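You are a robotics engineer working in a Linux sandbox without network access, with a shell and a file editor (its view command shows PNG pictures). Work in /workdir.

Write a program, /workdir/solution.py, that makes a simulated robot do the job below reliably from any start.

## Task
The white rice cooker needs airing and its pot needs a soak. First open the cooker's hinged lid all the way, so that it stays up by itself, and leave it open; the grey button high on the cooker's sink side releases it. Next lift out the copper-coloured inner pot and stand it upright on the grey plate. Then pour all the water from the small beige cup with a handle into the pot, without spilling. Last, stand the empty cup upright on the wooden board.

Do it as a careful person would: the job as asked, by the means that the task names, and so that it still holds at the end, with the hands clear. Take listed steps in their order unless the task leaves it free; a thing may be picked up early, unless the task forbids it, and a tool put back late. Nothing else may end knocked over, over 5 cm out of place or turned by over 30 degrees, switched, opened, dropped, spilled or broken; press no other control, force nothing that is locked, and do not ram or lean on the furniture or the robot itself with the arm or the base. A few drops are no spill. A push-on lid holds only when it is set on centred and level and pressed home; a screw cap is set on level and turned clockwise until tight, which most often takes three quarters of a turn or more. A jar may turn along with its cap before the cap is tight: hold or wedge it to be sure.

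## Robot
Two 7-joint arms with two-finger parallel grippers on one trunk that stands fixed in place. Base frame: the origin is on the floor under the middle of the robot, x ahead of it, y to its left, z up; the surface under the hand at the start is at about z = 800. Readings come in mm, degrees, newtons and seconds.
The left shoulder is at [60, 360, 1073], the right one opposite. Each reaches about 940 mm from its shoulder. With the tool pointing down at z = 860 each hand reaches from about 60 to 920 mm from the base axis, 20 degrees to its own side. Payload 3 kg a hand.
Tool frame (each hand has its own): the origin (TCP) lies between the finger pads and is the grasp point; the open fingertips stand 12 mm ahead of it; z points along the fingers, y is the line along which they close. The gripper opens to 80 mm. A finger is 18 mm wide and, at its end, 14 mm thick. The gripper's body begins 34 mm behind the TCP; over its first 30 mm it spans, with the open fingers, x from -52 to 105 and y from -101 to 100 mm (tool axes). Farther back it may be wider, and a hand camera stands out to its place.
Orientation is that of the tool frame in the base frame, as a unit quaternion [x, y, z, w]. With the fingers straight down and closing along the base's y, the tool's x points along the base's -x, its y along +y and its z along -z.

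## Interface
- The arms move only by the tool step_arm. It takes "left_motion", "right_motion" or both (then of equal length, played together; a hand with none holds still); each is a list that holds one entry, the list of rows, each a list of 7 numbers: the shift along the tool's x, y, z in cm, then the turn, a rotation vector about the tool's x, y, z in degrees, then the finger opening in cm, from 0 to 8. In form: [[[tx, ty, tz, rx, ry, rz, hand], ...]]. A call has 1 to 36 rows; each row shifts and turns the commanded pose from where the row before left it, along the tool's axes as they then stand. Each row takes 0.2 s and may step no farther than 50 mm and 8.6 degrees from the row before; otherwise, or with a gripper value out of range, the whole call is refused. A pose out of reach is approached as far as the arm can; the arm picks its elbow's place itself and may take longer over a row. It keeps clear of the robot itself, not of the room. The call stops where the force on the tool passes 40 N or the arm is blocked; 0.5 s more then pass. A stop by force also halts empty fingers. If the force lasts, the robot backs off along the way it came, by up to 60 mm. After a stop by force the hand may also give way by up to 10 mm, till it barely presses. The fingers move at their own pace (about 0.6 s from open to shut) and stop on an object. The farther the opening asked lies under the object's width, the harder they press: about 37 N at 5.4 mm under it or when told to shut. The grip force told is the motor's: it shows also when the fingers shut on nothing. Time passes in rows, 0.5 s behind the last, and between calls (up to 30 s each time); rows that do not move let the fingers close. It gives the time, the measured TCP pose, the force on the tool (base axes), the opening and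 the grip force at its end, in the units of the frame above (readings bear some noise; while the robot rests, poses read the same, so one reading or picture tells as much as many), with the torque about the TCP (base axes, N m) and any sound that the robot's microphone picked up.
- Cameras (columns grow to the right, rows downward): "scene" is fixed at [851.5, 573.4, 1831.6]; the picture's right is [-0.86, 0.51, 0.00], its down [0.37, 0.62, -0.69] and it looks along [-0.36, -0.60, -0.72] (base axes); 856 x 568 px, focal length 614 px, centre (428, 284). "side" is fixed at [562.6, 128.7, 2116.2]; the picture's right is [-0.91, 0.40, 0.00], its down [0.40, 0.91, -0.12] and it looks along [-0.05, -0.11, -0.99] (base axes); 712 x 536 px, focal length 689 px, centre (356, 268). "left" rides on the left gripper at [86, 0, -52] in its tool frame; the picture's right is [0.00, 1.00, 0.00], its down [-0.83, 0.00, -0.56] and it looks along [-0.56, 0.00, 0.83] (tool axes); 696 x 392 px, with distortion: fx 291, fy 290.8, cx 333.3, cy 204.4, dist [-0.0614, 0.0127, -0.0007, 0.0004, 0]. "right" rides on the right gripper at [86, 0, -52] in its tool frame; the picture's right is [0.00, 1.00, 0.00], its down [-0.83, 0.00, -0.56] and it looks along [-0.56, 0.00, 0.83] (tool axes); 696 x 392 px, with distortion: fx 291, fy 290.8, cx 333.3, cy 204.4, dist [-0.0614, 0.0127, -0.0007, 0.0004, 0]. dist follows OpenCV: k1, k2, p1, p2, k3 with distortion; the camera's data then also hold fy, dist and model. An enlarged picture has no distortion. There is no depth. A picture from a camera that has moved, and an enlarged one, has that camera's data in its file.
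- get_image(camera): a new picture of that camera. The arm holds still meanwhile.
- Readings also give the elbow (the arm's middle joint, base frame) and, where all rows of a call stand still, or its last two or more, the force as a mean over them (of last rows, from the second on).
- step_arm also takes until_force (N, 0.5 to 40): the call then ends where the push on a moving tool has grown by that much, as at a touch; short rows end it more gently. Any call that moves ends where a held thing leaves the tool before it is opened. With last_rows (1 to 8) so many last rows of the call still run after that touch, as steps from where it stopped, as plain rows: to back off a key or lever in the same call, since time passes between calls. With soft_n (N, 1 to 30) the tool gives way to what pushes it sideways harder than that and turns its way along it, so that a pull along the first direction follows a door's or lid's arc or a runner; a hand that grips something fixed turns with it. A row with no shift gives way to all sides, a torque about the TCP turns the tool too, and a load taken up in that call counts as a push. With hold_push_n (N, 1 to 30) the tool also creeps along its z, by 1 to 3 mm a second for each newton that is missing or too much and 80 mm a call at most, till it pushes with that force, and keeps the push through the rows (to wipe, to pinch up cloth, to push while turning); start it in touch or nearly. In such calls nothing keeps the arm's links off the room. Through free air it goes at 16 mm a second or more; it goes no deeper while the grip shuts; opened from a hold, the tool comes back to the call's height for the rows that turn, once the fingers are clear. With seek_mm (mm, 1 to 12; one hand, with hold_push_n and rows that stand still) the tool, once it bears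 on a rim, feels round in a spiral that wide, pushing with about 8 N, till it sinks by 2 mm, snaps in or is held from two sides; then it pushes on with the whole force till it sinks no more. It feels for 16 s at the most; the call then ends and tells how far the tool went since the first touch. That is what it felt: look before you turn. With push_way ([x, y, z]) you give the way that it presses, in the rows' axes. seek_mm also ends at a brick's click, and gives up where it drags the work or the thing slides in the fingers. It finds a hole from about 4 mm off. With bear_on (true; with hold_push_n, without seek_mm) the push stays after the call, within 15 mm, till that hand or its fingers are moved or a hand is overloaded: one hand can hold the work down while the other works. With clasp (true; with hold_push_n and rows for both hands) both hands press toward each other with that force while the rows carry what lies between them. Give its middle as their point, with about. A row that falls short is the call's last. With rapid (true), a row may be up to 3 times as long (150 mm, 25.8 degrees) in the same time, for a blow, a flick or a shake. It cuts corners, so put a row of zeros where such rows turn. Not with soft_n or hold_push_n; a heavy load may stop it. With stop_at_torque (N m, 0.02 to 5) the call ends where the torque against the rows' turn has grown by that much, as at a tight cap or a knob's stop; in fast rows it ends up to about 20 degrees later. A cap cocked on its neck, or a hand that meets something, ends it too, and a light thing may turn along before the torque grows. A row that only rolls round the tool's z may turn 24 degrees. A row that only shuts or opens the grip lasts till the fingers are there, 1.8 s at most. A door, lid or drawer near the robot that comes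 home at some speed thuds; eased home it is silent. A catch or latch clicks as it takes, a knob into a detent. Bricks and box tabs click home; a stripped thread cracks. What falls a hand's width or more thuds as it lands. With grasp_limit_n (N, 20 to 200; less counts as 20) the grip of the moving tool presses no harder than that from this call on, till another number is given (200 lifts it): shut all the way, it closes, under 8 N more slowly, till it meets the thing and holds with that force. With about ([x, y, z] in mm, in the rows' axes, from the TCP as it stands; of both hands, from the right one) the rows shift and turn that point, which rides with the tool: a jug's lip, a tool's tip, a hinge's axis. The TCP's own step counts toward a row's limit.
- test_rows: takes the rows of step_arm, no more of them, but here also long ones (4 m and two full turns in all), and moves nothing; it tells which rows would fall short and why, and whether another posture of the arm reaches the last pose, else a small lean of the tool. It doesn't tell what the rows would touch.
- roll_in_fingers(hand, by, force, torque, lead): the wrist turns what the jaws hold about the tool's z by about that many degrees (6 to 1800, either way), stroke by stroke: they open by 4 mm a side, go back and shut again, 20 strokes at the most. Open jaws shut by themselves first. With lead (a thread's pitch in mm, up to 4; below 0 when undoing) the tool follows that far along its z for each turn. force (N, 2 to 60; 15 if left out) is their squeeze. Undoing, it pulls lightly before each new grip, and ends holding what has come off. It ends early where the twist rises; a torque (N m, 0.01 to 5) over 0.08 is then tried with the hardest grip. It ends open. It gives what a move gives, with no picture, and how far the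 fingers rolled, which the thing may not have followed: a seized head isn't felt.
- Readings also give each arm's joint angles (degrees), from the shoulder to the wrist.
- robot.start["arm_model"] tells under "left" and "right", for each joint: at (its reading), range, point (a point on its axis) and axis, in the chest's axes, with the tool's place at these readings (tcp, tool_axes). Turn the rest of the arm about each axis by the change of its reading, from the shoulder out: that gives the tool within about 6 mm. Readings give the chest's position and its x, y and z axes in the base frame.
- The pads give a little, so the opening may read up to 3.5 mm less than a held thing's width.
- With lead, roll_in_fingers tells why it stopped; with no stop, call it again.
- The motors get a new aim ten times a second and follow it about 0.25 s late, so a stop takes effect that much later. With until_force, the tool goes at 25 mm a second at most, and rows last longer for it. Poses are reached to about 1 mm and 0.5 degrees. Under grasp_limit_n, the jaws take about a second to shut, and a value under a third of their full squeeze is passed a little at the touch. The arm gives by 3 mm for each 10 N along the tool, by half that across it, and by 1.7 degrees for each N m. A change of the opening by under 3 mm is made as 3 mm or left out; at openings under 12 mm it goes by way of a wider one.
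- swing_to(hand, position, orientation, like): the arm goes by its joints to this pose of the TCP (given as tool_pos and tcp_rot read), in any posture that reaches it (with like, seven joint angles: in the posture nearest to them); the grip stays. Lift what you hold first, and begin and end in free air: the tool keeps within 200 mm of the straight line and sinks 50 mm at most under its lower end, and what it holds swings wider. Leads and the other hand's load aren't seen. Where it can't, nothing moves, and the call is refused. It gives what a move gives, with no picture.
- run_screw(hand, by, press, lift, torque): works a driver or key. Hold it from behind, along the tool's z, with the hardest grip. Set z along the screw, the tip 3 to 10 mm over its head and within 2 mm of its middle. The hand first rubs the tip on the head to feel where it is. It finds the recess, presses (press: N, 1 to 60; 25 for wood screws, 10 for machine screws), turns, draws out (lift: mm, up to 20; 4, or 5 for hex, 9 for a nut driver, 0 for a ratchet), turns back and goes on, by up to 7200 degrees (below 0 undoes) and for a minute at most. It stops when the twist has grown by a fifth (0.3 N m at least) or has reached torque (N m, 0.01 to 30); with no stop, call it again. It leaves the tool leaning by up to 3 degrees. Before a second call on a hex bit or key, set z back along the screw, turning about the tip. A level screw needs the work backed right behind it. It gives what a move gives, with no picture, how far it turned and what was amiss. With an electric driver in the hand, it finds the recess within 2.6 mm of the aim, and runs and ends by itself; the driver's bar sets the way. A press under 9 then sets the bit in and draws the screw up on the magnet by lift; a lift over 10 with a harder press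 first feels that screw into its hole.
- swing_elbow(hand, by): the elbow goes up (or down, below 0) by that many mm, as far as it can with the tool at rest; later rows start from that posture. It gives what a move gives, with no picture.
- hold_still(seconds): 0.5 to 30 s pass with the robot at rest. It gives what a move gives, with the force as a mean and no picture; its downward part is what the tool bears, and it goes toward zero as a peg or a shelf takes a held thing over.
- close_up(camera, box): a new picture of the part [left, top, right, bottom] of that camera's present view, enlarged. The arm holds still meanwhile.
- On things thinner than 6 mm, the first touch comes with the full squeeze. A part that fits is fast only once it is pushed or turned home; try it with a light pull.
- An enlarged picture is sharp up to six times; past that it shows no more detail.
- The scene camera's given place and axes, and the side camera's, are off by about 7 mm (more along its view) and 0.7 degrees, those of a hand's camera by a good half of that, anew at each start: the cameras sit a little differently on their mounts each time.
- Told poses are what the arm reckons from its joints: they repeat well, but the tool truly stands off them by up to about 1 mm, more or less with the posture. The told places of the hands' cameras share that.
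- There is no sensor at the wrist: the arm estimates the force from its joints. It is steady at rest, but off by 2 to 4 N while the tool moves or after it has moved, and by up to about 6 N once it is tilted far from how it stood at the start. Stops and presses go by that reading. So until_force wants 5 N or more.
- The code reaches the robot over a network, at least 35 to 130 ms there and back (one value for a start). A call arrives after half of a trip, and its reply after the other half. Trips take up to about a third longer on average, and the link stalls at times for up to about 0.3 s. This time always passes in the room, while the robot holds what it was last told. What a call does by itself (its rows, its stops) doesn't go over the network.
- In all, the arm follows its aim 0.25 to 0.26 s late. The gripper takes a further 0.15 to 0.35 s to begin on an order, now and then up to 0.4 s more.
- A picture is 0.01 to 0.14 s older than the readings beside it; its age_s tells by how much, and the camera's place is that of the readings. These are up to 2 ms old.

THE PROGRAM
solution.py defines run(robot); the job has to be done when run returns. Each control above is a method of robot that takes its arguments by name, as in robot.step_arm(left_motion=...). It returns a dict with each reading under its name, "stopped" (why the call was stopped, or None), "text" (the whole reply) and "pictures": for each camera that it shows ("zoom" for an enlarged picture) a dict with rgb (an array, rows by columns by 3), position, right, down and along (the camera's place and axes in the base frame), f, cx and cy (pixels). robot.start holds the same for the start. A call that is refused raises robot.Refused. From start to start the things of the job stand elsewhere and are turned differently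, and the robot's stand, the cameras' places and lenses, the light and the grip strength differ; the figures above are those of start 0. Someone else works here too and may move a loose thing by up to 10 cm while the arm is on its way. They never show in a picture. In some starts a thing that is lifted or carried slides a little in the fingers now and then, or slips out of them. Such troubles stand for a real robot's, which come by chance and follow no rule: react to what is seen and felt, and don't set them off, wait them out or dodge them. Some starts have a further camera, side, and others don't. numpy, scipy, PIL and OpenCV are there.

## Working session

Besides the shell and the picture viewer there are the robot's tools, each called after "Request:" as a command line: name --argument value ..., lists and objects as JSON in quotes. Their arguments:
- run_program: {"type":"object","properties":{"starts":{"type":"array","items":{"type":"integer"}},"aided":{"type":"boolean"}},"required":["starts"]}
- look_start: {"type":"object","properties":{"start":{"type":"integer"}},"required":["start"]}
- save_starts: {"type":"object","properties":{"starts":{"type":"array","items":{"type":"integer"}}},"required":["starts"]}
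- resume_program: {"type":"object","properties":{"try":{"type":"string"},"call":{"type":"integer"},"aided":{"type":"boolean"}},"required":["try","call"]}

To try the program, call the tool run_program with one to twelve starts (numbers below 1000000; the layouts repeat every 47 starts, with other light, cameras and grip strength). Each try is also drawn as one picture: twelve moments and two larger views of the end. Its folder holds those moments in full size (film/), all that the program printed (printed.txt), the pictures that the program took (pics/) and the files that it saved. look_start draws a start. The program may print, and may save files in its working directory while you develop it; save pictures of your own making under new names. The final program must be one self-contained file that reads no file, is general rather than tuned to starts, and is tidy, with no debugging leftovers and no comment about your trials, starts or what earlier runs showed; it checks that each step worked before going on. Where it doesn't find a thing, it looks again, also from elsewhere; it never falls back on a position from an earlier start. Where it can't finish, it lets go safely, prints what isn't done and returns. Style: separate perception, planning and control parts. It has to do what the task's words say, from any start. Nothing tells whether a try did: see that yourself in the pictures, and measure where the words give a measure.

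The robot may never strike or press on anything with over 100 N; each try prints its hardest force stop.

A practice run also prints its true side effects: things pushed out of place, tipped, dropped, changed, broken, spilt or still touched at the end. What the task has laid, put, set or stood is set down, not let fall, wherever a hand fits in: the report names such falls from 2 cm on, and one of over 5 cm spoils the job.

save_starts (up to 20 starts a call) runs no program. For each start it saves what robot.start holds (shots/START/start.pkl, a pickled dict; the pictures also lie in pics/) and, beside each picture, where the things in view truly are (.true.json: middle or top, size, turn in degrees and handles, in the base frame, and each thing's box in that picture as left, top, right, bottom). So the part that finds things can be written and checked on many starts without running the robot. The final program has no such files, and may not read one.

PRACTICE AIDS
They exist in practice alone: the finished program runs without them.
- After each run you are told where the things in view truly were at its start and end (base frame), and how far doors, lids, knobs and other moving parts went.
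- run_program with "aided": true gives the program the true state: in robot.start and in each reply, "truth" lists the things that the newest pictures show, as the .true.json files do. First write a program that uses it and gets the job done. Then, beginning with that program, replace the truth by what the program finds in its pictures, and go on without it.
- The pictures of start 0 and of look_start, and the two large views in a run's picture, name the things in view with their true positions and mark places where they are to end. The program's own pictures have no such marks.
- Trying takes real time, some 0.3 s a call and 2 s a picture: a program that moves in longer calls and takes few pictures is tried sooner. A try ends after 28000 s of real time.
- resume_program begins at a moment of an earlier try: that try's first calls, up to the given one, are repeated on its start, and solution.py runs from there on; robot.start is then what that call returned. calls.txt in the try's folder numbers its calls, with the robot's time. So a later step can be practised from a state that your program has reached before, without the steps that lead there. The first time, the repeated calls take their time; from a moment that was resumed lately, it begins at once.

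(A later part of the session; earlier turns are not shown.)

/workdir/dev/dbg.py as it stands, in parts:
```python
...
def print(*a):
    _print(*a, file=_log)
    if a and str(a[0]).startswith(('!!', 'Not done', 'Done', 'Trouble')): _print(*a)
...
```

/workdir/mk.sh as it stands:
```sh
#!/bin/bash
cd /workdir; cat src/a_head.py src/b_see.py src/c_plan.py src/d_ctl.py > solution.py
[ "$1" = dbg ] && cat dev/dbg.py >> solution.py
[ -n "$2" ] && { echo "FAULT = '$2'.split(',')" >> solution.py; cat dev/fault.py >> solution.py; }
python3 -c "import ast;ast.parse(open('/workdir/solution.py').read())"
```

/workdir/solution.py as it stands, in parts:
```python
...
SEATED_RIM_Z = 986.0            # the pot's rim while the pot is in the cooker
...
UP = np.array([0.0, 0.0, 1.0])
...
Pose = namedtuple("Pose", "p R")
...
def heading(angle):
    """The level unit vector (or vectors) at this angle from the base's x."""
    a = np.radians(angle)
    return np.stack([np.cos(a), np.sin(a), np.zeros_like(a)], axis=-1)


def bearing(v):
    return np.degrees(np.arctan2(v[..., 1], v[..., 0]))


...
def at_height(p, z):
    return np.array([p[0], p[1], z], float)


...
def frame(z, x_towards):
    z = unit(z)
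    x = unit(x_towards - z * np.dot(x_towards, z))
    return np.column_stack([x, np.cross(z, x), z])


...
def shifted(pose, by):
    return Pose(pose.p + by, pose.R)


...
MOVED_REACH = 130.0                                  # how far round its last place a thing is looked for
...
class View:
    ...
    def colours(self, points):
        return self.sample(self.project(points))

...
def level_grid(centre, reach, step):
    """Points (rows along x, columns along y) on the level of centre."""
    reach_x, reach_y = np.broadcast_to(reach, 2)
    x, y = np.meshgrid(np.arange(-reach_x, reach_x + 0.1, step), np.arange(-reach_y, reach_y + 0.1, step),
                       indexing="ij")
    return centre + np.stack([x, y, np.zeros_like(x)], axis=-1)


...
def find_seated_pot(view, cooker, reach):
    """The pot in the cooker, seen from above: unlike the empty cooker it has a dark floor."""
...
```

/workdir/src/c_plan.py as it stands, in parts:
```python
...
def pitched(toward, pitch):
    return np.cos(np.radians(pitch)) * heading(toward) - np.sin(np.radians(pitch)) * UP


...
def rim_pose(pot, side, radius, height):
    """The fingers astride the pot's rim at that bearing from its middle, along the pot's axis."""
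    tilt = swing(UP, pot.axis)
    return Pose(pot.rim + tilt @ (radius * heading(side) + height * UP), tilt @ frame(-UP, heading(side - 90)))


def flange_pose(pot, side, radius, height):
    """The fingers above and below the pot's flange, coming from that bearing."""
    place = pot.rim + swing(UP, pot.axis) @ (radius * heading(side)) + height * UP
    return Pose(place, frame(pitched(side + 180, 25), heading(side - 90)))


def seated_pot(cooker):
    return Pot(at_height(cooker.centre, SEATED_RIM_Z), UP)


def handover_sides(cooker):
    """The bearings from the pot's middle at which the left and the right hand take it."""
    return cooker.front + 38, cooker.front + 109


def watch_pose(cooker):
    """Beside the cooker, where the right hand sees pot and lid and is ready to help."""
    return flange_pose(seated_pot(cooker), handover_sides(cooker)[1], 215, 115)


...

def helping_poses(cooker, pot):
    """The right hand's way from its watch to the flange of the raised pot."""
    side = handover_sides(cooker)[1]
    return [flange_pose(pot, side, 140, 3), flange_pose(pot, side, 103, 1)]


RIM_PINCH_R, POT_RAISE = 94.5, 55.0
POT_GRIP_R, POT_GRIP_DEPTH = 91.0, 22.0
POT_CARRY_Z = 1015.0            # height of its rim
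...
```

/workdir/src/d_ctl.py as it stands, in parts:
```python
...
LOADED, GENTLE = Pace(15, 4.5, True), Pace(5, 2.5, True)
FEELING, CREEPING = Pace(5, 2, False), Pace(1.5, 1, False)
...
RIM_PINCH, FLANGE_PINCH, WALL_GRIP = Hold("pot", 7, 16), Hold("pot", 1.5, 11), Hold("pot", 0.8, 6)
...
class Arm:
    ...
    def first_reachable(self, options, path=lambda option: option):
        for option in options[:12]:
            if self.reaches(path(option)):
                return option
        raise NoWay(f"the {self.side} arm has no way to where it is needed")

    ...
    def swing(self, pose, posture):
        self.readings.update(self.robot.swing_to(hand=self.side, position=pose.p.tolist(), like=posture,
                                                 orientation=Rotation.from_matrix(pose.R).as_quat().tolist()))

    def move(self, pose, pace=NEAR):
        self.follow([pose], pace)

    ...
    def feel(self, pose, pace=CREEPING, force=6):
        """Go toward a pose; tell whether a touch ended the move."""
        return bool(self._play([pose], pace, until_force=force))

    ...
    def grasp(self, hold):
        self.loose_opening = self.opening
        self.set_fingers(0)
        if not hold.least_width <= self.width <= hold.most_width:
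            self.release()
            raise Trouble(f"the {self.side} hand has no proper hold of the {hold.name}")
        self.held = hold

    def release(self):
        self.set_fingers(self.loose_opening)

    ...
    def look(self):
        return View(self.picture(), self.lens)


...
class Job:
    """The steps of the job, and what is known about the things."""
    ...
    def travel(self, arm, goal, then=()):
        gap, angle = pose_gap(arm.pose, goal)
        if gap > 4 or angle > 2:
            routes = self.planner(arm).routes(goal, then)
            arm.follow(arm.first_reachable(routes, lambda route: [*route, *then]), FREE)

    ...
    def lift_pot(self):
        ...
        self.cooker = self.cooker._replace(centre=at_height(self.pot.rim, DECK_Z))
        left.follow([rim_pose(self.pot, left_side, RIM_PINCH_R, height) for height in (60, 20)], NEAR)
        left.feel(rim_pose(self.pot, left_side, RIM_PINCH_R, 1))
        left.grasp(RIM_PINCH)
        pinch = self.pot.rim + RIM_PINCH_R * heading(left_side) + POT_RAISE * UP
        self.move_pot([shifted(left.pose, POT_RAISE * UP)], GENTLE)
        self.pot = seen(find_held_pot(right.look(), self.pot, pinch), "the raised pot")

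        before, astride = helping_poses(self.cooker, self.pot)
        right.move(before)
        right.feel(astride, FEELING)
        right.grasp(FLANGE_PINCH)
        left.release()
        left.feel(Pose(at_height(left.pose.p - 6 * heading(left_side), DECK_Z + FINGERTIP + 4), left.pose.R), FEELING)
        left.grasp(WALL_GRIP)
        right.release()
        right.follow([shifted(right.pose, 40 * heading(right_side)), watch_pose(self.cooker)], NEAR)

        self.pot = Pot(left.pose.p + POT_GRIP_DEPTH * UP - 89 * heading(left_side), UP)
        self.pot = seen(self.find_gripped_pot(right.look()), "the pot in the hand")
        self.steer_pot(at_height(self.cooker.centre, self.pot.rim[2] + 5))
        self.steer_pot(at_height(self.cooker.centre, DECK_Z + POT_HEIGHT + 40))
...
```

```bash
cd /workdir && python3 - <<'E'
p='src/c_plan.py'; s=open(p).read()
a='''def flange_pose(pot, side, radius, height):
    """The fingers above and below the pot's flange, coming from that bearing."""
    place = pot.rim + swing(UP, pot.axis) @ (radius * heading(side)) + height * UP
    return Pose(place, frame(pitched(side + 180, 25), heading(side - 90)))
'''
b='''def flange_pose(pot, side, radius, height, pitch):
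    """The fingers above and below the pot's flange, coming from that bearing."""
    place = pot.rim + swing(UP, pot.axis) @ (radius * heading(side)) + height * UP
    return Pose(place, frame(pitched(side + 180, pitch), heading(side - 90)))
'''
assert a in s; s=s.replace(a,b)
a="handover_sides(cooker)[1], 215, 115)"; b="handover_sides(cooker)[1], 215, 115, 25)"
assert a in s; s=s.replace(a,b)
a='''def helping_poses(cooker, pot):
    """The right hand's way from its watch to the flange of the raised pot."""
    side = handover_sides(cooker)[1]
    return [flange_pose(pot, side, 140, 3), flange_pose(pot, side, 103, 1)]


RIM_PINCH_R, POT_RAISE = 94.5, 55.0
'''
b='''def helping_ways(cooker, pot):
    """The right hand's ways from its watch to the flange of the raised pot; the flattest holds best and is first."""
    side = handover_sides(cooker)[1]
    return [[flange_pose(pot, side, 140, 3, pitch), flange_pose(pot, side, 102, 1, pitch)] for pitch in (16, 20, 24)]


RIM_PINCH_R, POT_RAISE = 94.5, 55.0
POT_SAG = 14.0                  # of its rim at the left hand, once the right hand bears it
'''
assert a in s; s=s.replace(a,b)
open(p,'w').write(s)
p='src/d_ctl.py'; s=open(p).read()
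a='''        before, astride = helping_poses(self.cooker, self.pot)
        right.move(before)
        right.feel(astride, FEELING)
        right.grasp(FLANGE_PINCH)
        left.release()
'''
b='''        before, astride = right.first_reachable(helping_ways(self.cooker, self.pot))
        right.move(before)
        right.feel(astride, FEELING)
        right.grasp(FLANGE_PINCH)
        left.feel(shifted(left.pose, -POT_SAG * UP), GENTLE)
        left.release()
'''
assert a in s; s=s.replace(a,b)
open(p,'w').write(s)
E
./mk.sh dbg; cat >> solution.py <<'E'
_work = Job.work
def _w(s):
    _work(s)
    s.travel(s.left, rim_pose(seated_pot(s.cooker), handover_sides(s.cooker)[0], RIM_PINCH_R, 120))
    v = s.left.look()
    fl = v.colours(level_grid(at_height(s.cooker.centre, SEATED_RIM_Z - 115), 45, 5))[..., 0]
    print('!! EMPTY', np.nanpercentile(fl, [10, 35, 50, 65, 90]).round(2).tolist(), find_seated_pot(v, s.cooker, MOVED_REACH))
Job.work = _w
E
for s in 21 28; do python3 - <<E
L=[l.split() for l in open('runs/039_start$s/calls.txt')]
print($s,' '.join('%s:%s%s'%(l[0],l[1],l[3][0]) for l in L[60:]))
E
done
```

```text
21 61:117.7g 62:121.9s 63:125.4s 64:126.8s 65:130.2s 66:130.3t 67:133.7s 68:133.9t 69:135.5s 70:135.6g 71:136.2g 72:136.4t 73:139.0s 74:139.1g 75:139.6t 76:142.2s 77:142.3g 78:142.6t 79:149.3s 80:149.4g 81:150.7s 82:152.8s 83:154.8s 84:156.5s 85:156.6g 86:157.1t 87:161.9s 88:166.7s 89:166.8g 90:169.3s 91:176.9s 92:179.5s 93:183.9s 94:184.1t 95:189.8s 96:191.4s 97:191.6t 98:194.2s 99:194.2g 100:194.6t 101:198.4s 102:198.5g 103:199.8s 104:202.0s 105:203.9s 106:205.7s 107:205.8g 108:206.0t 109:212.8s 110:214.2s 111:214.3g 112:215.8s 113:222.4s 114:223.6s 115:226.9s 116:227.2t 117:230.6s 118:230.7g 119:231.0t 120:233.4s 121:233.5g
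28 61:117.8t 62:120.5s 63:120.6g 64:121.0t 65:123.0s 66:123.1g 67:123.4t 68:128.1s 69:128.2g 70:129.4s 71:131.8s 72:133.4s 73:135.2s 74:135.2g 75:135.7t 76:137.8s 77:139.6s 78:142.6s 79:142.8t 80:145.3s 81:145.4g 82:145.7t 83:148.5s 84:148.5g 85:149.7s 86:151.9s 87:153.8s 88:155.5s 89:155.6g 90:156.1t 91:160.8s 92:165.6s 93:165.6g 94:168.1s 95:175.7s 96:178.2s 97:182.6s 98:182.7t 99:188.3s 100:193.8s 101:195.2s 102:195.2g 103:196.8s 104:203.3s 105:204.5s 106:207.9s 107:208.1t 108:211.6s 109:211.6g 110:212.0t 111:216.0s 112:216.0g
```

Request:
run_program --starts '[21,23,25,28,47,59,61,64]' --aided true

```text
start 21: the program ran to its end; ended at 220 s after 109 calls; force stops 0; side effects: none; picture: runs/044_start21/film.png
truly, at the start (base frame, mm): rice cooker lid middle [767.0, 110.0, 1016.0], turned to 1.5 degrees (shut 0.0, open 86.0); side plate middle [311.0, 289.0, 810.0], turned 79.0 degrees; cup middle [398.0, 55.0, 834.0], turned -99.0 degrees; wooden board middle [496.0, -356.0, 806.0], turned 57.0 degrees
truly, at the end (base frame, mm): rice cooker lid middle [789.0, -29.0, 1121.0], turned to 86.0 degrees (shut 0.0, open 86.0); inner pot middle [306.0, 292.0, 871.0], turned 117.0 degrees; side plate middle [311.0, 289.0, 810.0], turned 78.0 degrees; cup middle [484.0, -372.0, 846.0], turned -135.0 degrees; wooden board middle [496.0, -356.0, 806.0], turned 57.0 degrees; lid release button middle [745.0, 249.0, 963.0], slid to -0.0 (shut 0.0, open 5.0); rice cooker middle [767.0, 112.0, 894.0], turned -81.0 degrees; cook lever middle [743.0, 263.0, 885.0], slid to -0.0 (shut 0.0, open 14.0); pot sensor middle [767.0, 111.0, 865.0], slid to -0.0 (shut 0.0, open 5.0); plush cloth middle [568.0, 122.0, 806.0], its own corners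 [[479.0, 241.0, 803.0], [483.0, 7.0, 804.0], [545.0, 4.0, 808.0], [518.0, 239.0, 809.0]], 58% lying open; hand towel middle [569.0, -67.0, 811.0], its own corners [[490.0, -113.0, 803.0], [500.0, -118.0, 808.0], [504.0, -135.0, 809.0], [491.0, -111.0, 821.0]], 29% lying open; steel pot lid middle [871.0, 382.0, 811.0], turned -90.0 degrees; cast pot lid middle [1036.0, 69.0, 914.0], turned -78.0 degrees; rice paddle middle [826.0, -232.0, 1054.0], turned 90.0 degrees; cast pot middle [1036.0, 69.0, 847.0], turned -90.0 degrees
truly, parts that move: rice cooker lid turns from 0 (shut) to 86 (open) degrees: 1.5 at the start, 1.5 to 86 on the way, 86 at the end; lid release button slides from 0 (shut) to 5 (open) mm: -0 at the start, -0 to 5 on the way, -0 at the end; cook lever slides from 0 (shut) to 14 (open) mm: -0 at the start, -0 to -0 on the way, -0 at the end; tap knob turns from 0 (shut) to 180 (open) degrees: 0 at the start, 0 to 0 on the way, 0 at the end; soap pump slides from 0 (shut) to 16 (open) mm: -0 at the start, -0 to -0 on the way, -0 at the end; right soap box clip turns from 0 (shut) to 90 (open) degrees: 60 at the start, 60 to 60 on the way, 60 at the end; stove knob turns from 0 (shut) to 160 (open) degrees: 0 at the start, 0 to 0 on the way, 0 at the end; pot sensor slides from 0 (shut) to 5 (open) mm: -0 at the start, -0 to -0 on the way, -0 at the end
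!! MISSED 22 find_resting_pot
!! MISSED 29 find_seated_pot
!! EMPTY [-0.32, -0.19, -0.12, 0.0, 0.12] None
Done.

start 23: the program ran to its end; ended at 192 s after 100 calls; force stops 0; side effects: none; picture: runs/044_start23/film.png
truly, at the start (base frame, mm): rice cooker lid middle [767.0, 160.0, 1016.0], turned to 1.5 degrees (shut 0.0, open 86.0); side plate middle [342.0, 134.0, 810.0], turned 19.0 degrees; cup middle [387.0, -89.0, 834.0], turned 12.0 degrees; wooden board middle [454.0, -334.0, 806.0], turned -134.0 degrees
truly, at the end (base frame, mm): rice cooker lid middle [789.0, 21.0, 1121.0], turned to 86.0 degrees (shut 0.0, open 86.0); inner pot middle [341.0, 132.0, 870.0], turned -18.0 degrees; side plate middle [340.0, 133.0, 810.0], turned 22.0 degrees; cup middle [470.0, -339.0, 846.0], turned -10.0 degrees; wooden board middle [454.0, -334.0, 806.0], turned -134.0 degrees; lid release button middle [745.0, 299.0, 963.0], slid to -0.0 (shut 0.0, open 5.0); rice cooker middle [767.0, 162.0, 894.0], turned -81.0 degrees; cook lever middle [743.0, 314.0, 885.0], slid to -0.0 (shut 0.0, open 14.0); pot sensor middle [767.0, 161.0, 865.0], slid to -0.0 (shut 0.0, open 5.0); plush cloth middle [568.0, 172.0, 806.0], its own corners [[479.0, 291.0, 803.0], [483.0, 57.0, 804.0], [545.0, 54.0, 808.0], [518.0, 289.0, 809.0]], 58% lying open; hand towel middle [569.0, -17.0, 811.0], its own corners [[490.0, -63.0, 803.0], [500.0, -68.0, 808.0], [504.0, -85.0, 809.0], [491.0, -61.0, 821.0]], 29% lying open; steel pot lid middle [871.0, 432.0, 811.0], turned -90.0 degrees; cast pot lid middle [1036.0, 119.0, 914.0], turned -78.0 degrees; rice paddle middle [826.0, -182.0, 1054.0], turned 90.0 degrees; cast pot middle [1036.0, 119.0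, 847.0], turned -90.0 degrees
truly, parts that move: rice cooker lid turns from 0 (shut) to 86 (open) degrees: 1.5 at the start, 1.5 to 86 on the way, 86 at the end; lid release button slides from 0 (shut) to 5 (open) mm: -0 at the start, -0 to 4.4 on the way, -0 at the end; cook lever slides from 0 (shut) to 14 (open) mm: -0 at the start, -0 to -0 on the way, -0 at the end; tap knob turns from 0 (shut) to 180 (open) degrees: 0 at the start, 0 to 0 on the way, 0 at the end; soap pump slides from 0 (shut) to 16 (open) mm: -0 at the start, -0 to -0 on the way, -0 at the end; right soap box clip turns from 0 (shut) to 90 (open) degrees: 60 at the start, 60 to 60 on the way, 60 at the end; stove knob turns from 0 (shut) to 160 (open) degrees: 0 at the start, 0 to 0 on the way, 0 at the end; pot sensor slides from 0 (shut) to 5 (open) mm: -0 at the start, -0 to -0 on the way, -0 at the end
!! MISSED 28 find_seated_pot
!! EMPTY [-0.22, -0.09, -0.02, 0.08, 0.19] None
Done.

start 25: the program ran to its end; ended at 200 s after 103 calls; force stops 0; side effects: none; picture: runs/044_start25/film.png
truly, at the start (base frame, mm): rice cooker lid middle [817.0, 60.0, 1016.0], turned to 1.5 degrees (shut 0.0, open 86.0); side plate middle [368.0, 185.0, 810.0], turned 5.0 degrees; cup middle [462.0, -374.0, 834.0], turned -104.0 degrees; wooden board middle [633.0, -361.0, 806.0], turned -79.0 degrees
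truly, at the end (base frame, mm): rice cooker lid middle [839.0, -78.0, 1121.0], turned to 86.0 degrees (shut 0.0, open 86.0); inner pot middle [375.0, 188.0, 871.0], turned 102.0 degrees; side plate middle [368.0, 185.0, 810.0], turned 5.0 degrees; cup middle [621.0, -359.0, 846.0], turned 145.0 degrees; wooden board middle [633.0, -361.0, 806.0], turned -79.0 degrees; lid release button middle [795.0, 200.0, 963.0], slid to -0.0 (shut 0.0, open 5.0); cook lever middle [792.0, 214.0, 885.0], slid to -0.0 (shut 0.0, open 14.0); rice cooker middle [816.0, 63.0, 894.0], turned -81.0 degrees; pot sensor middle [817.0, 61.0, 865.0], slid to -0.0 (shut 0.0, open 5.0); plush cloth middle [618.0, 72.0, 806.0], its own corners [[529.0, 191.0, 803.0], [533.0, -43.0, 804.0], [595.0, -46.0, 808.0], [568.0, 189.0, 809.0]], 58% lying open; hand towel middle [619.0, -117.0, 811.0], its own corners [[540.0, -163.0, 803.0], [550.0, -168.0, 808.0], [554.0, -185.0, 809.0], [541.0, -161.0, 821.0]], 29% lying open; steel pot lid middle [921.0, 332.0, 811.0], turned -90.0 degrees; cast pot lid middle [1086.0, 19.0, 914.0], turned -78.0 degrees; rice paddle middle [876.0, -282.0, 1054.0], turned 90.0 degrees; cast pot middle [1086.0, 19.0, 847.0], turned -90.0 degrees
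truly, parts that move: rice cooker lid turns from 0 (shut) to 86 (open) degrees: 1.5 at the start, 1.5 to 86 on the way, 86 at the end; lid release button slides from 0 (shut) to 5 (open) mm: -0 at the start, -0 to 5 on the way, -0 at the end; cook lever slides from 0 (shut) to 14 (open) mm: -0 at the start, -0 to -0 on the way, -0 at the end; tap knob turns from 0 (shut) to 180 (open) degrees: 0 at the start, 0 to 0 on the way, 0 at the end; soap pump slides from 0 (shut) to 16 (open) mm: -0 at the start, -0 to -0 on the way, -0 at the end; right soap box clip turns from 0 (shut) to 90 (open) degrees: 60 at the start, 60 to 60 on the way, 60 at the end; stove knob turns from 0 (shut) to 160 (open) degrees: 0 at the start, 0 to 0 on the way, 0 at the end; pot sensor slides from 0 (shut) to 5 (open) mm: -0 at the start, -0 to -0 on the way, -0 at the end
!! MISSED 28 find_seated_pot
!! EMPTY [-0.22, -0.1, -0.01, 0.09, 0.2] None
Done.

start 28: the program ran to its end; ended at 211 s after 108 calls; force stops 0; side effects: none; picture: runs/044_start28/film.png
truly, at the start (base frame, mm): rice cooker lid middle [867.0, 110.0, 1016.0], turned to 1.5 degrees (shut 0.0, open 86.0); side plate middle [435.0, 296.0, 810.0], turned 84.0 degrees; cup middle [370.0, -300.0, 834.0], turned -69.0 degrees; wooden board middle [592.0, -335.0, 806.0], turned -159.0 degrees
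truly, at the end (base frame, mm): rice cooker lid middle [889.0, -29.0, 1121.0], turned to 86.0 degrees (shut 0.0, open 86.0); inner pot middle [432.0, 294.0, 871.0], turned 132.0 degrees; side plate middle [434.0, 295.0, 810.0], turned 83.0 degrees; cup middle [579.0, -342.0, 846.0], turned -147.0 degrees; wooden board middle [592.0, -335.0, 806.0], turned -159.0 degrees; lid release button middle [845.0, 249.0, 963.0], slid to -0.0 (shut 0.0, open 5.0); rice cooker middle [867.0, 112.0, 894.0], turned -81.0 degrees; cook lever middle [843.0, 264.0, 885.0], slid to -0.0 (shut 0.0, open 14.0); pot sensor middle [867.0, 111.0, 865.0], slid to -0.0 (shut 0.0, open 5.0); plush cloth middle [668.0, 122.0, 806.0], its own corners [[579.0, 241.0, 803.0], [583.0, 7.0, 804.0], [645.0, 4.0, 808.0], [618.0, 239.0, 809.0]], 58% lying open; hand towel middle [669.0, -67.0, 811.0], its own corners [[590.0, -113.0, 803.0], [600.0, -118.0, 808.0], [604.0, -135.0, 809.0], [591.0, -111.0, 821.0]], 29% lying open; cast pot lid middle [1136.0, 69.0, 914.0], turned -78.0 degrees; steel pot lid middle [971.0, 382.0, 811.0], turned -90.0 degrees; rice paddle middle [926.0, -232.0, 1054.0], turned 90.0 degrees; cast pot middle [1136.0, 69.0, 847.0], turned -90.0 degrees
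truly, parts that move: rice cooker lid turns from 0 (shut) to 86 (open) degrees: 1.5 at the start, 1.5 to 86 on the way, 86 at the end; lid release button slides from 0 (shut) to 5 (open) mm: -0 at the start, -0 to 5 on the way, -0 at the end; cook lever slides from 0 (shut) to 14 (open) mm: -0 at the start, -0 to -0 on the way, -0 at the end; tap knob turns from 0 (shut) to 180 (open) degrees: 0 at the start, 0 to 0 on the way, 0 at the end; soap pump slides from 0 (shut) to 16 (open) mm: -0 at the start, -0 to -0 on the way, -0 at the end; right soap box clip turns from 0 (shut) to 90 (open) degrees: 60 at the start, 60 to 60 on the way, 60 at the end; stove knob turns from 0 (shut) to 160 (open) degrees: 0 at the start, 0 to 0 on the way, 0 at the end; pot sensor slides from 0 (shut) to 5 (open) mm: -0 at the start, -0 to -0 on the way, -0 at the end
!! MISSED 22 find_resting_pot
!! MISSED 29 find_seated_pot
!! EMPTY [-0.35, -0.22, -0.15, -0.05, 0.08] None
Done.

start 47: the program ran to its end; ended at 214 s after 101 calls; force stops 0; side effects: none; picture: runs/044_start47/film.png
truly, at the start (base frame, mm): rice cooker lid middle [817.0, 60.0, 1016.0], turned to 1.5 degrees (shut 0.0, open 86.0); side plate middle [388.0, 228.0, 810.0], turned -68.0 degrees; cup middle [355.0, 8.0, 834.0], turned 60.0 degrees; wooden board middle [557.0, -347.0, 806.0], turned 113.0 degrees
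truly, at the end (base frame, mm): rice cooker lid middle [839.0, -79.0, 1121.0], turned to 86.0 degrees (shut 0.0, open 86.0); inner pot middle [387.0, 226.0, 871.0], turned 117.0 degrees; side plate middle [389.0, 227.0, 810.0], turned -69.0 degrees; cup middle [573.0, -352.0, 846.0], turned -7.0 degrees; wooden board middle [557.0, -347.0, 806.0], turned 113.0 degrees; lid release button middle [795.0, 199.0, 963.0], slid to -0.0 (shut 0.0, open 5.0); rice cooker middle [817.0, 62.0, 894.0], turned -81.0 degrees; cook lever middle [793.0, 213.0, 885.0], slid to -0.0 (shut 0.0, open 14.0); pot sensor middle [817.0, 61.0, 865.0], slid to -0.0 (shut 0.0, open 5.0); plush cloth middle [618.0, 72.0, 806.0], its own corners [[529.0, 191.0, 803.0], [533.0, -43.0, 804.0], [595.0, -46.0, 808.0], [568.0, 189.0, 809.0]], 58% lying open; hand towel middle [619.0, -117.0, 811.0], its own corners [[540.0, -163.0, 803.0], [550.0, -168.0, 808.0], [554.0, -185.0, 809.0], [541.0, -161.0, 821.0]], 29% lying open; steel pot lid middle [921.0, 332.0, 811.0], turned -90.0 degrees; cast pot lid middle [1086.0, 19.0, 914.0], turned -78.0 degrees; rice paddle middle [876.0, -282.0, 1054.0], turned 90.0 degrees; cast pot middle [1086.0, 19.0, 847.0], turned -90.0 degrees
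truly, parts that move: rice cooker lid turns from 0 (shut) to 86 (open) degrees: 1.5 at the start, 1.5 to 86 on the way, 86 at the end; lid release button slides from 0 (shut) to 5 (open) mm: -0 at the start, -0 to 5 on the way, -0 at the end; cook lever slides from 0 (shut) to 14 (open) mm: -0 at the start, -0 to -0 on the way, -0 at the end; tap knob turns from 0 (shut) to 180 (open) degrees: 0 at the start, 0 to 0 on the way, 0 at the end; soap pump slides from 0 (shut) to 16 (open) mm: -0 at the start, -0 to -0 on the way, -0 at the end; right soap box clip turns from 0 (shut) to 90 (open) degrees: 60 at the start, 60 to 60 on the way, 60 at the end; stove knob turns from 0 (shut) to 160 (open) degrees: 0 at the start, 0 to 0 on the way, 0 at the end; pot sensor slides from 0 (shut) to 5 (open) mm: -0 at the start, -0 to -0 on the way, -0 at the end
!! MISSED 28 find_seated_pot
!! EMPTY [-0.38, -0.25, -0.17, -0.07, 0.05] None
Done.

start 59: the program ran to its end; ended at 218 s after 111 calls; force stops 0; side effects: none; picture: runs/044_start59/film.png
truly, at the start (base frame, mm): rice cooker lid middle [717.0, 110.0, 1016.0], turned to 1.5 degrees (shut 0.0, open 86.0); side plate middle [295.0, 272.0, 810.0], turned -99.0 degrees; cup middle [342.0, -128.0, 834.0], turned -96.0 degrees; wooden board middle [384.0, -351.0, 806.0], turned -96.0 degrees
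truly, at the end (base frame, mm): rice cooker lid middle [739.0, -29.0, 1121.0], turned to 86.0 degrees (shut 0.0, open 86.0); inner pot middle [294.0, 269.0, 870.0], turned 117.0 degrees; side plate middle [296.0, 272.0, 810.0], turned -100.0 degrees; cup middle [375.0, -364.0, 846.0], turned -149.0 degrees; wooden board middle [384.0, -351.0, 806.0], turned -96.0 degrees; lid release button middle [695.0, 249.0, 963.0], slid to -0.0 (shut 0.0, open 5.0); rice cooker middle [717.0, 112.0, 894.0], turned -81.0 degrees; cook lever middle [693.0, 264.0, 885.0], slid to -0.0 (shut 0.0, open 14.0); pot sensor middle [717.0, 111.0, 865.0], slid to -0.0 (shut 0.0, open 5.0); plush cloth middle [518.0, 122.0, 806.0], its own corners [[429.0, 241.0, 803.0], [433.0, 7.0, 804.0], [495.0, 4.0, 808.0], [468.0, 239.0, 809.0]], 58% lying open; hand towel middle [519.0, -67.0, 811.0], its own corners [[440.0, -113.0, 803.0], [450.0, -118.0, 808.0], [454.0, -135.0, 809.0], [441.0, -111.0, 821.0]], 29% lying open; steel pot lid middle [821.0, 382.0, 811.0], turned -90.0 degrees; cast pot lid middle [986.0, 69.0, 914.0], turned -78.0 degrees; rice paddle middle [776.0, -232.0, 1054.0], turned 90.0 degrees; cast pot middle [986.0, 69.0, 847.0], turned -90.0 degrees
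truly, parts that move: rice cooker lid turns from 0 (shut) to 86 (open) degrees: 1.5 at the start, 1.5 to 86 on the way, 86 at the end; lid release button slides from 0 (shut) to 5 (open) mm: -0 at the start, -0 to 5 on the way, -0 at the end; cook lever slides from 0 (shut) to 14 (open) mm: -0 at the start, -0 to -0 on the way, -0 at the end; tap knob turns from 0 (shut) to 180 (open) degrees: 0 at the start, 0 to 0 on the way, 0 at the end; soap pump slides from 0 (shut) to 16 (open) mm: -0 at the start, -0 to -0 on the way, -0 at the end; right soap box clip turns from 0 (shut) to 90 (open) degrees: 60 at the start, 60 to 60 on the way, 60 at the end; stove knob turns from 0 (shut) to 160 (open) degrees: 0 at the start, 0 to 0 on the way, 0 at the end; pot sensor slides from 0 (shut) to 5 (open) mm: -0 at the start, -0 to -0 on the way, -0 at the end
!! MISSED 15 find_plate
!! MISSED 24 find_resting_pot
!! MISSED 31 find_seated_pot
!! EMPTY [-0.29, -0.18, -0.11, 0.0, 0.13] None
Done.

start 61: the program ran to its end; ended at 209 s after 104 calls; force stops 0; side effects: none; picture: runs/044_start61/film.png
truly, at the start (base frame, mm): rice cooker lid middle [767.0, 60.0, 1016.0], turned to 1.5 degrees (shut 0.0, open 86.0); side plate middle [327.0, 28.0, 810.0], turned -74.0 degrees; cup middle [329.0, -202.0, 834.0], turned -15.0 degrees; wooden board middle [437.0, -448.0, 806.0], turned -120.0 degrees
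truly, at the end (base frame, mm): rice cooker lid middle [789.0, -79.0, 1121.0], turned to 86.0 degrees (shut 0.0, open 86.0); inner pot middle [327.0, 27.0, 870.0], turned -168.0 degrees; side plate middle [327.0, 27.0, 810.0], turned -75.0 degrees; cup middle [452.0, -457.0, 846.0], turned -22.0 degrees; wooden board middle [437.0, -448.0, 806.0], turned -120.0 degrees; lid release button middle [745.0, 199.0, 963.0], slid to -0.0 (shut 0.0, open 5.0); rice cooker middle [767.0, 62.0, 894.0], turned -81.0 degrees; cook lever middle [743.0, 213.0, 885.0], slid to -0.0 (shut 0.0, open 14.0); pot sensor middle [767.0, 61.0, 865.0], slid to -0.0 (shut 0.0, open 5.0); plush cloth middle [568.0, 72.0, 806.0], its own corners [[479.0, 191.0, 803.0], [483.0, -43.0, 804.0], [545.0, -46.0, 808.0], [518.0, 189.0, 809.0]], 58% lying open; hand towel middle [569.0, -117.0, 811.0], its own corners [[490.0, -163.0, 803.0], [500.0, -168.0, 808.0], [504.0, -185.0, 809.0], [491.0, -161.0, 821.0]], 29% lying open; steel pot lid middle [871.0, 332.0, 811.0], turned -90.0 degrees; cast pot lid middle [1036.0, 19.0, 914.0], turned -78.0 degrees; rice paddle middle [826.0, -282.0, 1054.0], turned 90.0 degrees; cast pot middle [1036.0, 19.0, 847.0], turned -90.0 degrees
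truly, parts that move: rice cooker lid turns from 0 (shut) to 86 (open) degrees: 1.5 at the start, 1.5 to 86 on the way, 86 at the end; lid release button slides from 0 (shut) to 5 (open) mm: -0 at the start, -0 to 3.9 on the way, -0 at the end; cook lever slides from 0 (shut) to 14 (open) mm: -0 at the start, -0 to -0 on the way, -0 at the end; tap knob turns from 0 (shut) to 180 (open) degrees: 0 at the start, 0 to 0 on the way, 0 at the end; soap pump slides from 0 (shut) to 16 (open) mm: -0 at the start, -0 to -0 on the way, -0 at the end; right soap box clip turns from 0 (shut) to 90 (open) degrees: 60 at the start, 60 to 60 on the way, 60 at the end; stove knob turns from 0 (shut) to 160 (open) degrees: 0 at the start, 0 to 0 on the way, 0 at the end; pot sensor slides from 0 (shut) to 5 (open) mm: -0 at the start, -0 to -0 on the way, -0 at the end
!! MISSED 22 find_resting_pot
!! MISSED 29 find_seated_pot
!! EMPTY [-0.36, -0.22, -0.14, -0.04, 0.09] None
Done.

start 64: the program ran to its end; ended at 221 s after 113 calls; force stops 0; side effects: none; picture: runs/044_start64/film.png
truly, at the start (base frame, mm): rice cooker lid middle [767.0, 60.0, 1016.0], turned to 1.5 degrees (shut 0.0, open 86.0); side plate middle [325.0, 154.0, 810.0], turned 24.0 degrees; cup middle [322.0, -369.0, 834.0], turned 71.0 degrees; wooden board middle [551.0, -299.0, 806.0], turned 164.0 degrees
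truly, at the end (base frame, mm): rice cooker lid middle [789.0, -79.0, 1121.0], turned to 86.0 degrees (shut 0.0, open 86.0); inner pot middle [318.0, 156.0, 871.0], turned 103.0 degrees; side plate middle [324.0, 154.0, 810.0], turned 24.0 degrees; cup middle [559.0, -307.0, 846.0], turned -27.0 degrees; wooden board middle [551.0, -299.0, 806.0], turned 164.0 degrees; lid release button middle [745.0, 200.0, 963.0], slid to -0.0 (shut 0.0, open 5.0); cook lever middle [742.0, 214.0, 885.0], slid to -0.0 (shut 0.0, open 14.0); rice cooker middle [767.0, 63.0, 894.0], turned -81.0 degrees; pot sensor middle [767.0, 61.0, 865.0], slid to -0.0 (shut 0.0, open 5.0); plush cloth middle [568.0, 72.0, 806.0], its own corners [[479.0, 191.0, 803.0], [483.0, -43.0, 804.0], [545.0, -46.0, 808.0], [518.0, 189.0, 809.0]], 58% lying open; steel pot lid middle [871.0, 332.0, 811.0], turned -90.0 degrees; hand towel middle [569.0, -117.0, 811.0], its own corners [[490.0, -163.0, 803.0], [500.0, -168.0, 808.0], [504.0, -185.0, 809.0], [491.0, -161.0, 821.0]], 29% lying open; cast pot lid middle [1036.0, 19.0, 914.0], turned -78.0 degrees; rice paddle middle [826.0, -282.0, 1054.0], turned 90.0 degrees; cast pot middle [1036.0, 19.0, 847.0], turned -90.0 degrees
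truly, parts that move: rice cooker lid turns from 0 (shut) to 86 (open) degrees: 1.5 at the start, 1.5 to 86 on the way, 86 at the end; lid release button slides from 0 (shut) to 5 (open) mm: -0 at the start, -0 to 3.6 on the way, -0 at the end; cook lever slides from 0 (shut) to 14 (open) mm: -0 at the start, -0 to -0 on the way, -0 at the end; tap knob turns from 0 (shut) to 180 (open) degrees: 0 at the start, 0 to 0 on the way, 0 at the end; soap pump slides from 0 (shut) to 16 (open) mm: -0 at the start, -0 to -0 on the way, -0 at the end; right soap box clip turns from 0 (shut) to 90 (open) degrees: 60 at the start, 60 to 60 on the way, 60 at the end; stove knob turns from 0 (shut) to 160 (open) degrees: 0 at the start, 0 to 0 on the way, 0 at the end; pot sensor slides from 0 (shut) to 5 (open) mm: -0 at the start, -0 to -0 on the way, -0 at the end
Trouble: the pot slipped out of the left hand.
!! MISSED 23 find_resting_pot
!! MISSED 30 find_seated_pot
!! EMPTY [-0.31, -0.17, -0.11, 0.01, 0.12] None
Done.
```

```bash
cd /workdir && for s in 21 23 25 28 47 59 61; do echo "## $s"; awk '/== lift_pot/{f=1} /== stand_pot/{f=0} f' runs/044_start$s/log.txt | awk '/find_held_pot/{n++} n==1' | grep -v '^SEE' | cut -c1-130 | sed -n '2,4p;5,7p;9,10p'; done; echo; awk '/== lift_pot/{f=1} /== stand_pot/{f=0} f' runs/044_start64/log.txt | cut -c1-200 | head -30; grep -h TEST runs/044*/log.txt | cut -c1-200
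```

```text
## 21
   52.7 r  8 p[ 674.6   64.8 1033.4] w26.3 F[ 1 -1  0] q[  30   25    4  100 -160   20 -109]  
   54.1 r  2 p[ 674.5   64.9 1034.1] w6.0 F[ 1 -3  2] q[  31   25    4  101 -159   21 -109]  
          held [763.0, 114.0, 972.0] yaw -92.0 tilt 4 now None in tool [  2.9 -32.4 114.2]
   55.5 l  4 p[ 700.1  176.4 1035.8] w11.4 F[ 2  2 -1] q[   9   22    8   94   -3   64 -115]  
          held [762.0, 110.0, 964.0] yaw -92.0 tilt 5 now None in tool [-6.4 90.2 72.2]
   56.9 l  2 p[ 699.2  175.2 1034.1] w30.6 F[ 0 -2  0] q[   9   22    8   94   -3   64 -115]  
   60.6 l  2 p[ 703.6  171.  1003.9] w2.9 F[-2  0 -1] q[  10   25    8   94   -4   61 -115]  
          held [763.0, 108.0, 963.0] yaw -93.0 tilt 6 now None in tool [-5.  86.5 40.8]
## 23
   51.3 r  8 p[ 676.5  111.4 1033.6] w26.0 F[-1  1  2] q[  -5   40   50   98 -147   30 -145]  
   52.7 r  2 p[ 676.5  111.1 1034.2] w6.0 F[-2  0  4] q[  -5   40   50   98 -148   31 -144]  
          held [763.0, 165.0, 972.0] yaw -92.0 tilt 4 now None in tool [  6.9 -32.1 114.8]
   54.0 l  4 p[ 700.   228.  1036.2] w11.5 F[3 2 0] q[  30   21  -20   97    8   63 -126]  
          held [762.0, 160.0, 964.0] yaw -92.0 tilt 4 now None in tool [-8.3 91.3 72.6]
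   55.8 l  2 p[ 699.3  227.6 1035.3] w29.5 F[-2  1  0] q[  30   21  -20   97    8   64 -126]  
   59.5 l  2 p[ 703.6  222.9 1004.8] w3.0 F[-1  0 -1] q[  29   24  -20   98    9   60 -126]  
          held [763.0, 159.0, 964.0] yaw -93.0 tilt 5 now None in tool [-6.5 87.1 40.6]
## 25
   53.6 r  8 p[ 723.5   15.6 1035.4] w25.9 F[-3  1  0] q[ 152  -53 -113  100 -156   28 -158]  
   55.0 r  2 p[ 723.    15.2 1036.1] w5.4 F[-3  2  4] q[ 152  -53 -112  101 -157   29 -156]  
          held [811.0, 66.0, 974.0] yaw -92.0 tilt 2 now None in tool [  3.3 -33.5 114.2]
   56.3 l  4 p[ 746.   131.1 1035.5] w11.4 F[ 5 -1  4] q[  29   34  -14   76    9   70 -118]  
          held [810.0, 64.0, 967.0] yaw -91.0 tilt 4 now None in tool [-6.8 91.6 69.7]
   58.9 l  2 p[ 747.3  130.5 1034.9] w30.4 F[0 0 3] q[  28   34  -14   75    9   70 -118]  
   62.2 l  2 p[ 749.5  125.1 1003.4] w2.9 F[ 5 -4  2] q[  29   37  -14   76    9   67 -118]  
          held [811.0, 63.0, 966.0] yaw -92.0 tilt 5 now None in tool [-4.5 86.9 38.2]
## 28
   53.0 r  8 p[ 775.4   62.2 1037.1] w25.9 F[ 1  2 -3] q[  20   42   12   74 -161    9 -116]  
   54.4 r  2 p[ 776.4   62.  1037.8] w5.1 F[ 0  0 -1] q[  19   42   13   74 -162   10 -115]  
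          held [862.0, 113.0, 973.0] yaw -92.0 tilt 4 now None in tool [  4.2 -35.9 113.2]
   56.1 l  4 p[ 799.9  177.4 1039. ] w11.4 F[ 6  2 -3] q[  12   44    4   57   -2   78 -118] stopped in row 4 (left hand): the for
          held [862.0, 111.0, 967.0] yaw -92.0 tilt 5 now None in tool [-7.2 90.2 72.6]
   58.3 l  2 p[ 800.6  177.4 1038.4] w30.2 F[0 0 0] q[  12   45    4   56   -2   78 -118]  
   61.6 l  2 p[ 803.3  171.8 1004.6] w2.9 F[0 3 1] q[  12   47    4   58   -3   76 -118]  
          held [863.0, 109.0, 963.0] yaw -93.0 tilt 6 now None in tool [-5.  86.7 41.2]
## 47
   57.6 r  8 p[ 725.5   10.3 1035. ] w25.7 F[-2  0 -4] q[ 152  -53 -113  100 -156   28 -158]  
   59.0 r  2 p[ 725.3   10.1 1035.5] w5.5 F[-4 -1 -1] q[ 151  -54 -112  101 -157   28 -157]  
          held [812.0, 64.0, 974.0] yaw -92.0 tilt 3 now None in tool [  6.6 -32.4 114.5]
   60.4 l  4 p[ 748.2  126.9 1037.2] w11.4 F[ 5  1 -1] q[  22   34   -4   74    3   71 -115]  
          held [811.0, 61.0, 966.0] yaw -92.0 tilt 4 now None in tool [-6.2 90.5 71.6]
   62.2 l  2 p[ 747.9  126.5 1037.2] w30.4 F[ 2  0 -2] q[  22   34   -4   74    3   71 -115]  
   65.7 l  2 p[ 750.7  121.5 1002.4] w2.9 F[ 2 -3 -1] q[  22   37   -4   75    2   68 -115]  
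          held [812.0, 60.0, 965.0] yaw -92.0 tilt 5 now None in tool [-3.8 86.8 37.2]
## 59
   53.4 r  8 p[ 624.7   61.  1034.7] w26.5 F[ 0 -2  3] q[  36   18    1  111 -158   24 -108]  
   55.1 r  2 p[ 624.9   61.2 1035.6] w5.5 F[-2 -2  6] q[  36   18    1  111 -159   24 -107]  
          held [712.0, 113.0, 973.0] yaw -92.0 tilt 4 now None in tool [  4.5 -33.2 114.3]
   56.7 l  4 p[ 650.   177.7 1039.4] w11.2 F[ 3  0 -5] q[  20   13   -3  106    1   60 -115] stopped in row 4 (left hand): the for
          held [712.0, 111.0, 967.0] yaw -92.0 tilt 5 now None in tool [-8.3 90.4 72.8]
   58.1 l  2 p[ 648.9  176.8 1039.9] w30.4 F[0 0 0] q[  20   13   -3  106    0   61 -116]  
   61.9 l  2 p[ 652.6  173.1 1004.5] w2.9 F[ 1 -1  0] q[  20   16   -3  107    0   57 -115]  
          held [713.0, 110.0, 963.0] yaw -92.0 tilt 5 now None in tool [-6.3 87.3 41.2]
## 61
   53.1 r  8 p[ 675.8   11.7 1036.4] w26.4 F[ 2  3 -1] q[ 143  -58 -103  112 -156   36 -164]  
   54.5 r  2 p[ 675.5   11.6 1036.7] w5.5 F[3 0 0] q[ 143  -58 -103  113 -156   37 -164]  
          held [762.0, 63.0, 973.0] yaw -92.0 tilt 4 now None in tool [  4.4 -34.1 114. ]
   55.9 l  4 p[ 699.   126.7 1038. ] w11.4 F[4 0 4] q[  15   25    6   89   -2   66 -111]  
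          held [762.0, 60.0, 967.0] yaw -92.0 tilt 5 now None in tool [-6.5 90.8 71.9]
   57.6 l  2 p[ 699.5  126.6 1038.2] w30.4 F[ 1 -1  1] q[  15   25    6   89   -2   66 -111]  
   61.0 l  2 p[ 702.1  121.9 1002.3] w2.9 F[3 0 1] q[  15   28    6   90   -3   62 -110]  
          held [762.0, 59.0, 967.0] yaw -92.0 tilt 5 now None in tool [-6.  86.7 35.2]

== lift_pot
   27.8 l  2 p[ 718.2  352.6 1049.3] w30.0 F[-2  7 -1] q[  1  28 -20  98  78  89  54]  
   29.4 r  2 p[ 582.3  -45.3 1099.6] w26.0 F[1 1 2] q[ 126   -4  -96  120 -163    6 -110]  
   30.3 r  1 p[ 582.4  -43.9 1101.8] w26.0 F[0 0 1] q[ 127   -3  -97  120 -162    6 -111]  
   37.6 l 33 p[ 700.4  123.2 1105.2] w30.0 F[2 3 0] q[  24   24   -5   81    2   76 -113]  
SEE 7 find_seated_pot -> ([766.1, 67.9, 986.0] [0.0, 0.0, 1.0]) | true [767.0, 62.0, 926.0] yaw -91.0 tilt 0 now None (0.4s) [0.0]
   39.9 l  7 p[ 696.4  131.2 1006.5] w30.0 F[1 4 1] q[  24   26   -4   93    2   62 -113]  
   43.2 l 14 p[696.2 131.4 993.6] w30.0 F[1 3 0] q[  23   26   -4   93    2   60 -113] stopped in row 14 (left hand): the force on the tool changed by as much as  
   44.6 l  2 p[696.7 131.  994. ] w11.6 F[1 2 0] q[  23   26   -4   93    2   60 -113]  
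          held [762.0, 64.0, 926.0] yaw -92.0 tilt 0 now None in tool [-6.5 93.3 68.1]
   47.0 l 11 p[ 695.6  131.  1046.1] w0.0 F[ 0  1 -3] q[  23   24   -4   90    2   66 -113] stopped in row 10 (left hand): the held thing left the tool; the commanded  
   48.3 l  2 p[ 695.7  131.1 1045.9] w30.0 F[ 0  1 -3] q[  23   24   -4   90    2   66 -113]  
Trouble: the pot slipped out of the left hand.
== withdraw
   51.5 l 13 p[ 695.2  131.1 1105.7] w30.0 F[ 1  3 -1] q[  23   22   -4   84    1   74 -113]  
== withdraw
== lift_pot
   52.3 r  1 p[ 578.2  -37.1 1100.6] w26.0 F[ 0 -2  2] q[ 128   -3  -98  120 -159    6 -113]  
SEE 8 find_seated_pot -> ([767.4, 69.0, 986.0] [0.0, 0.0, 1.0]) | true [764.0, 64.0, 926.0] yaw -90.0 tilt 0 now None (0.3s) [0.0]
   54.6 l  7 p[ 698.1  132.8 1005.9] w30.0 F[0 4 0] q[  22   26   -3   93    1   61 -113]  
   57.6 l 13 p[697.  132.1 993.6] w30.0 F[3 3 1] q[  22   26   -2   93    1   61 -113] stopped in row 12 (left hand): the force on the tool changed by as much as  
   59.2 l  2 p[697.2 131.7 993.9] w12.0 F[3 2 1] q[  22   26   -2   93    1   60 -113]  
          held [762.0, 65.0, 926.0] yaw -90.0 tilt 0 now None in tool [-6.8 92.9 67.7]
   62.2 l 12 p[ 697.7  131.2 1046.8] w12.0 F[ 2  0 -8] q[  22   24   -2   89    1   67 -113]  
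          held [762.0, 66.0, 975.0] yaw -91.0 tilt 2 now None in tool [-5.7 91.7 71.4]
SEE 9 find_held_pot -> ([762.6, 66.2, 1034.6] [0.032, -0.036, 0.999]) | true [761.0, 66.0, 975.0] yaw -91.0 tilt 2 now None (0.4s) [0.0]
   64.6 r  6 p[ 640.1   -1.5 1039.1] w26.0 F[1 0 2] q[ 144  -37 -109  118 -159   31 -142]  
   66.8 r  8 p[ 673.4   16.8 1037.2] w26.0 F[0 0 2] q[ 149  -45 -111  110 -157   31 -150]  
   68.3 r  2 p[ 673.1   16.5 1037.2] w5.6 F[-2 -2  5] q[ 149  -45 -111  111 -158   31 -149]  
          held [762.0, 67.0, 976.0] yaw -91.0 tilt 2 now None in tool [  1.1 -31.6 114.9]
    TEST right hand would fall short: row 6, 7, 8, 9, 10, 11, 12, 13, 14, 15, 16, 17, 18, 19, 20 (row 6: joint 5, 6 at its end (1 is at the shoulder); short by 7.0 mm and 2.0 degrees; another posture 
    TEST right hand would fall short: row 6, 7, 8, 9, 10, 11, 12, 13, 14, 15, 16, 17, 18, 19, 20 (row 6: joint 5, 6 at its end (1 is at the shoulder); short by 7.0 mm and 2.0 degrees; another posture 
```

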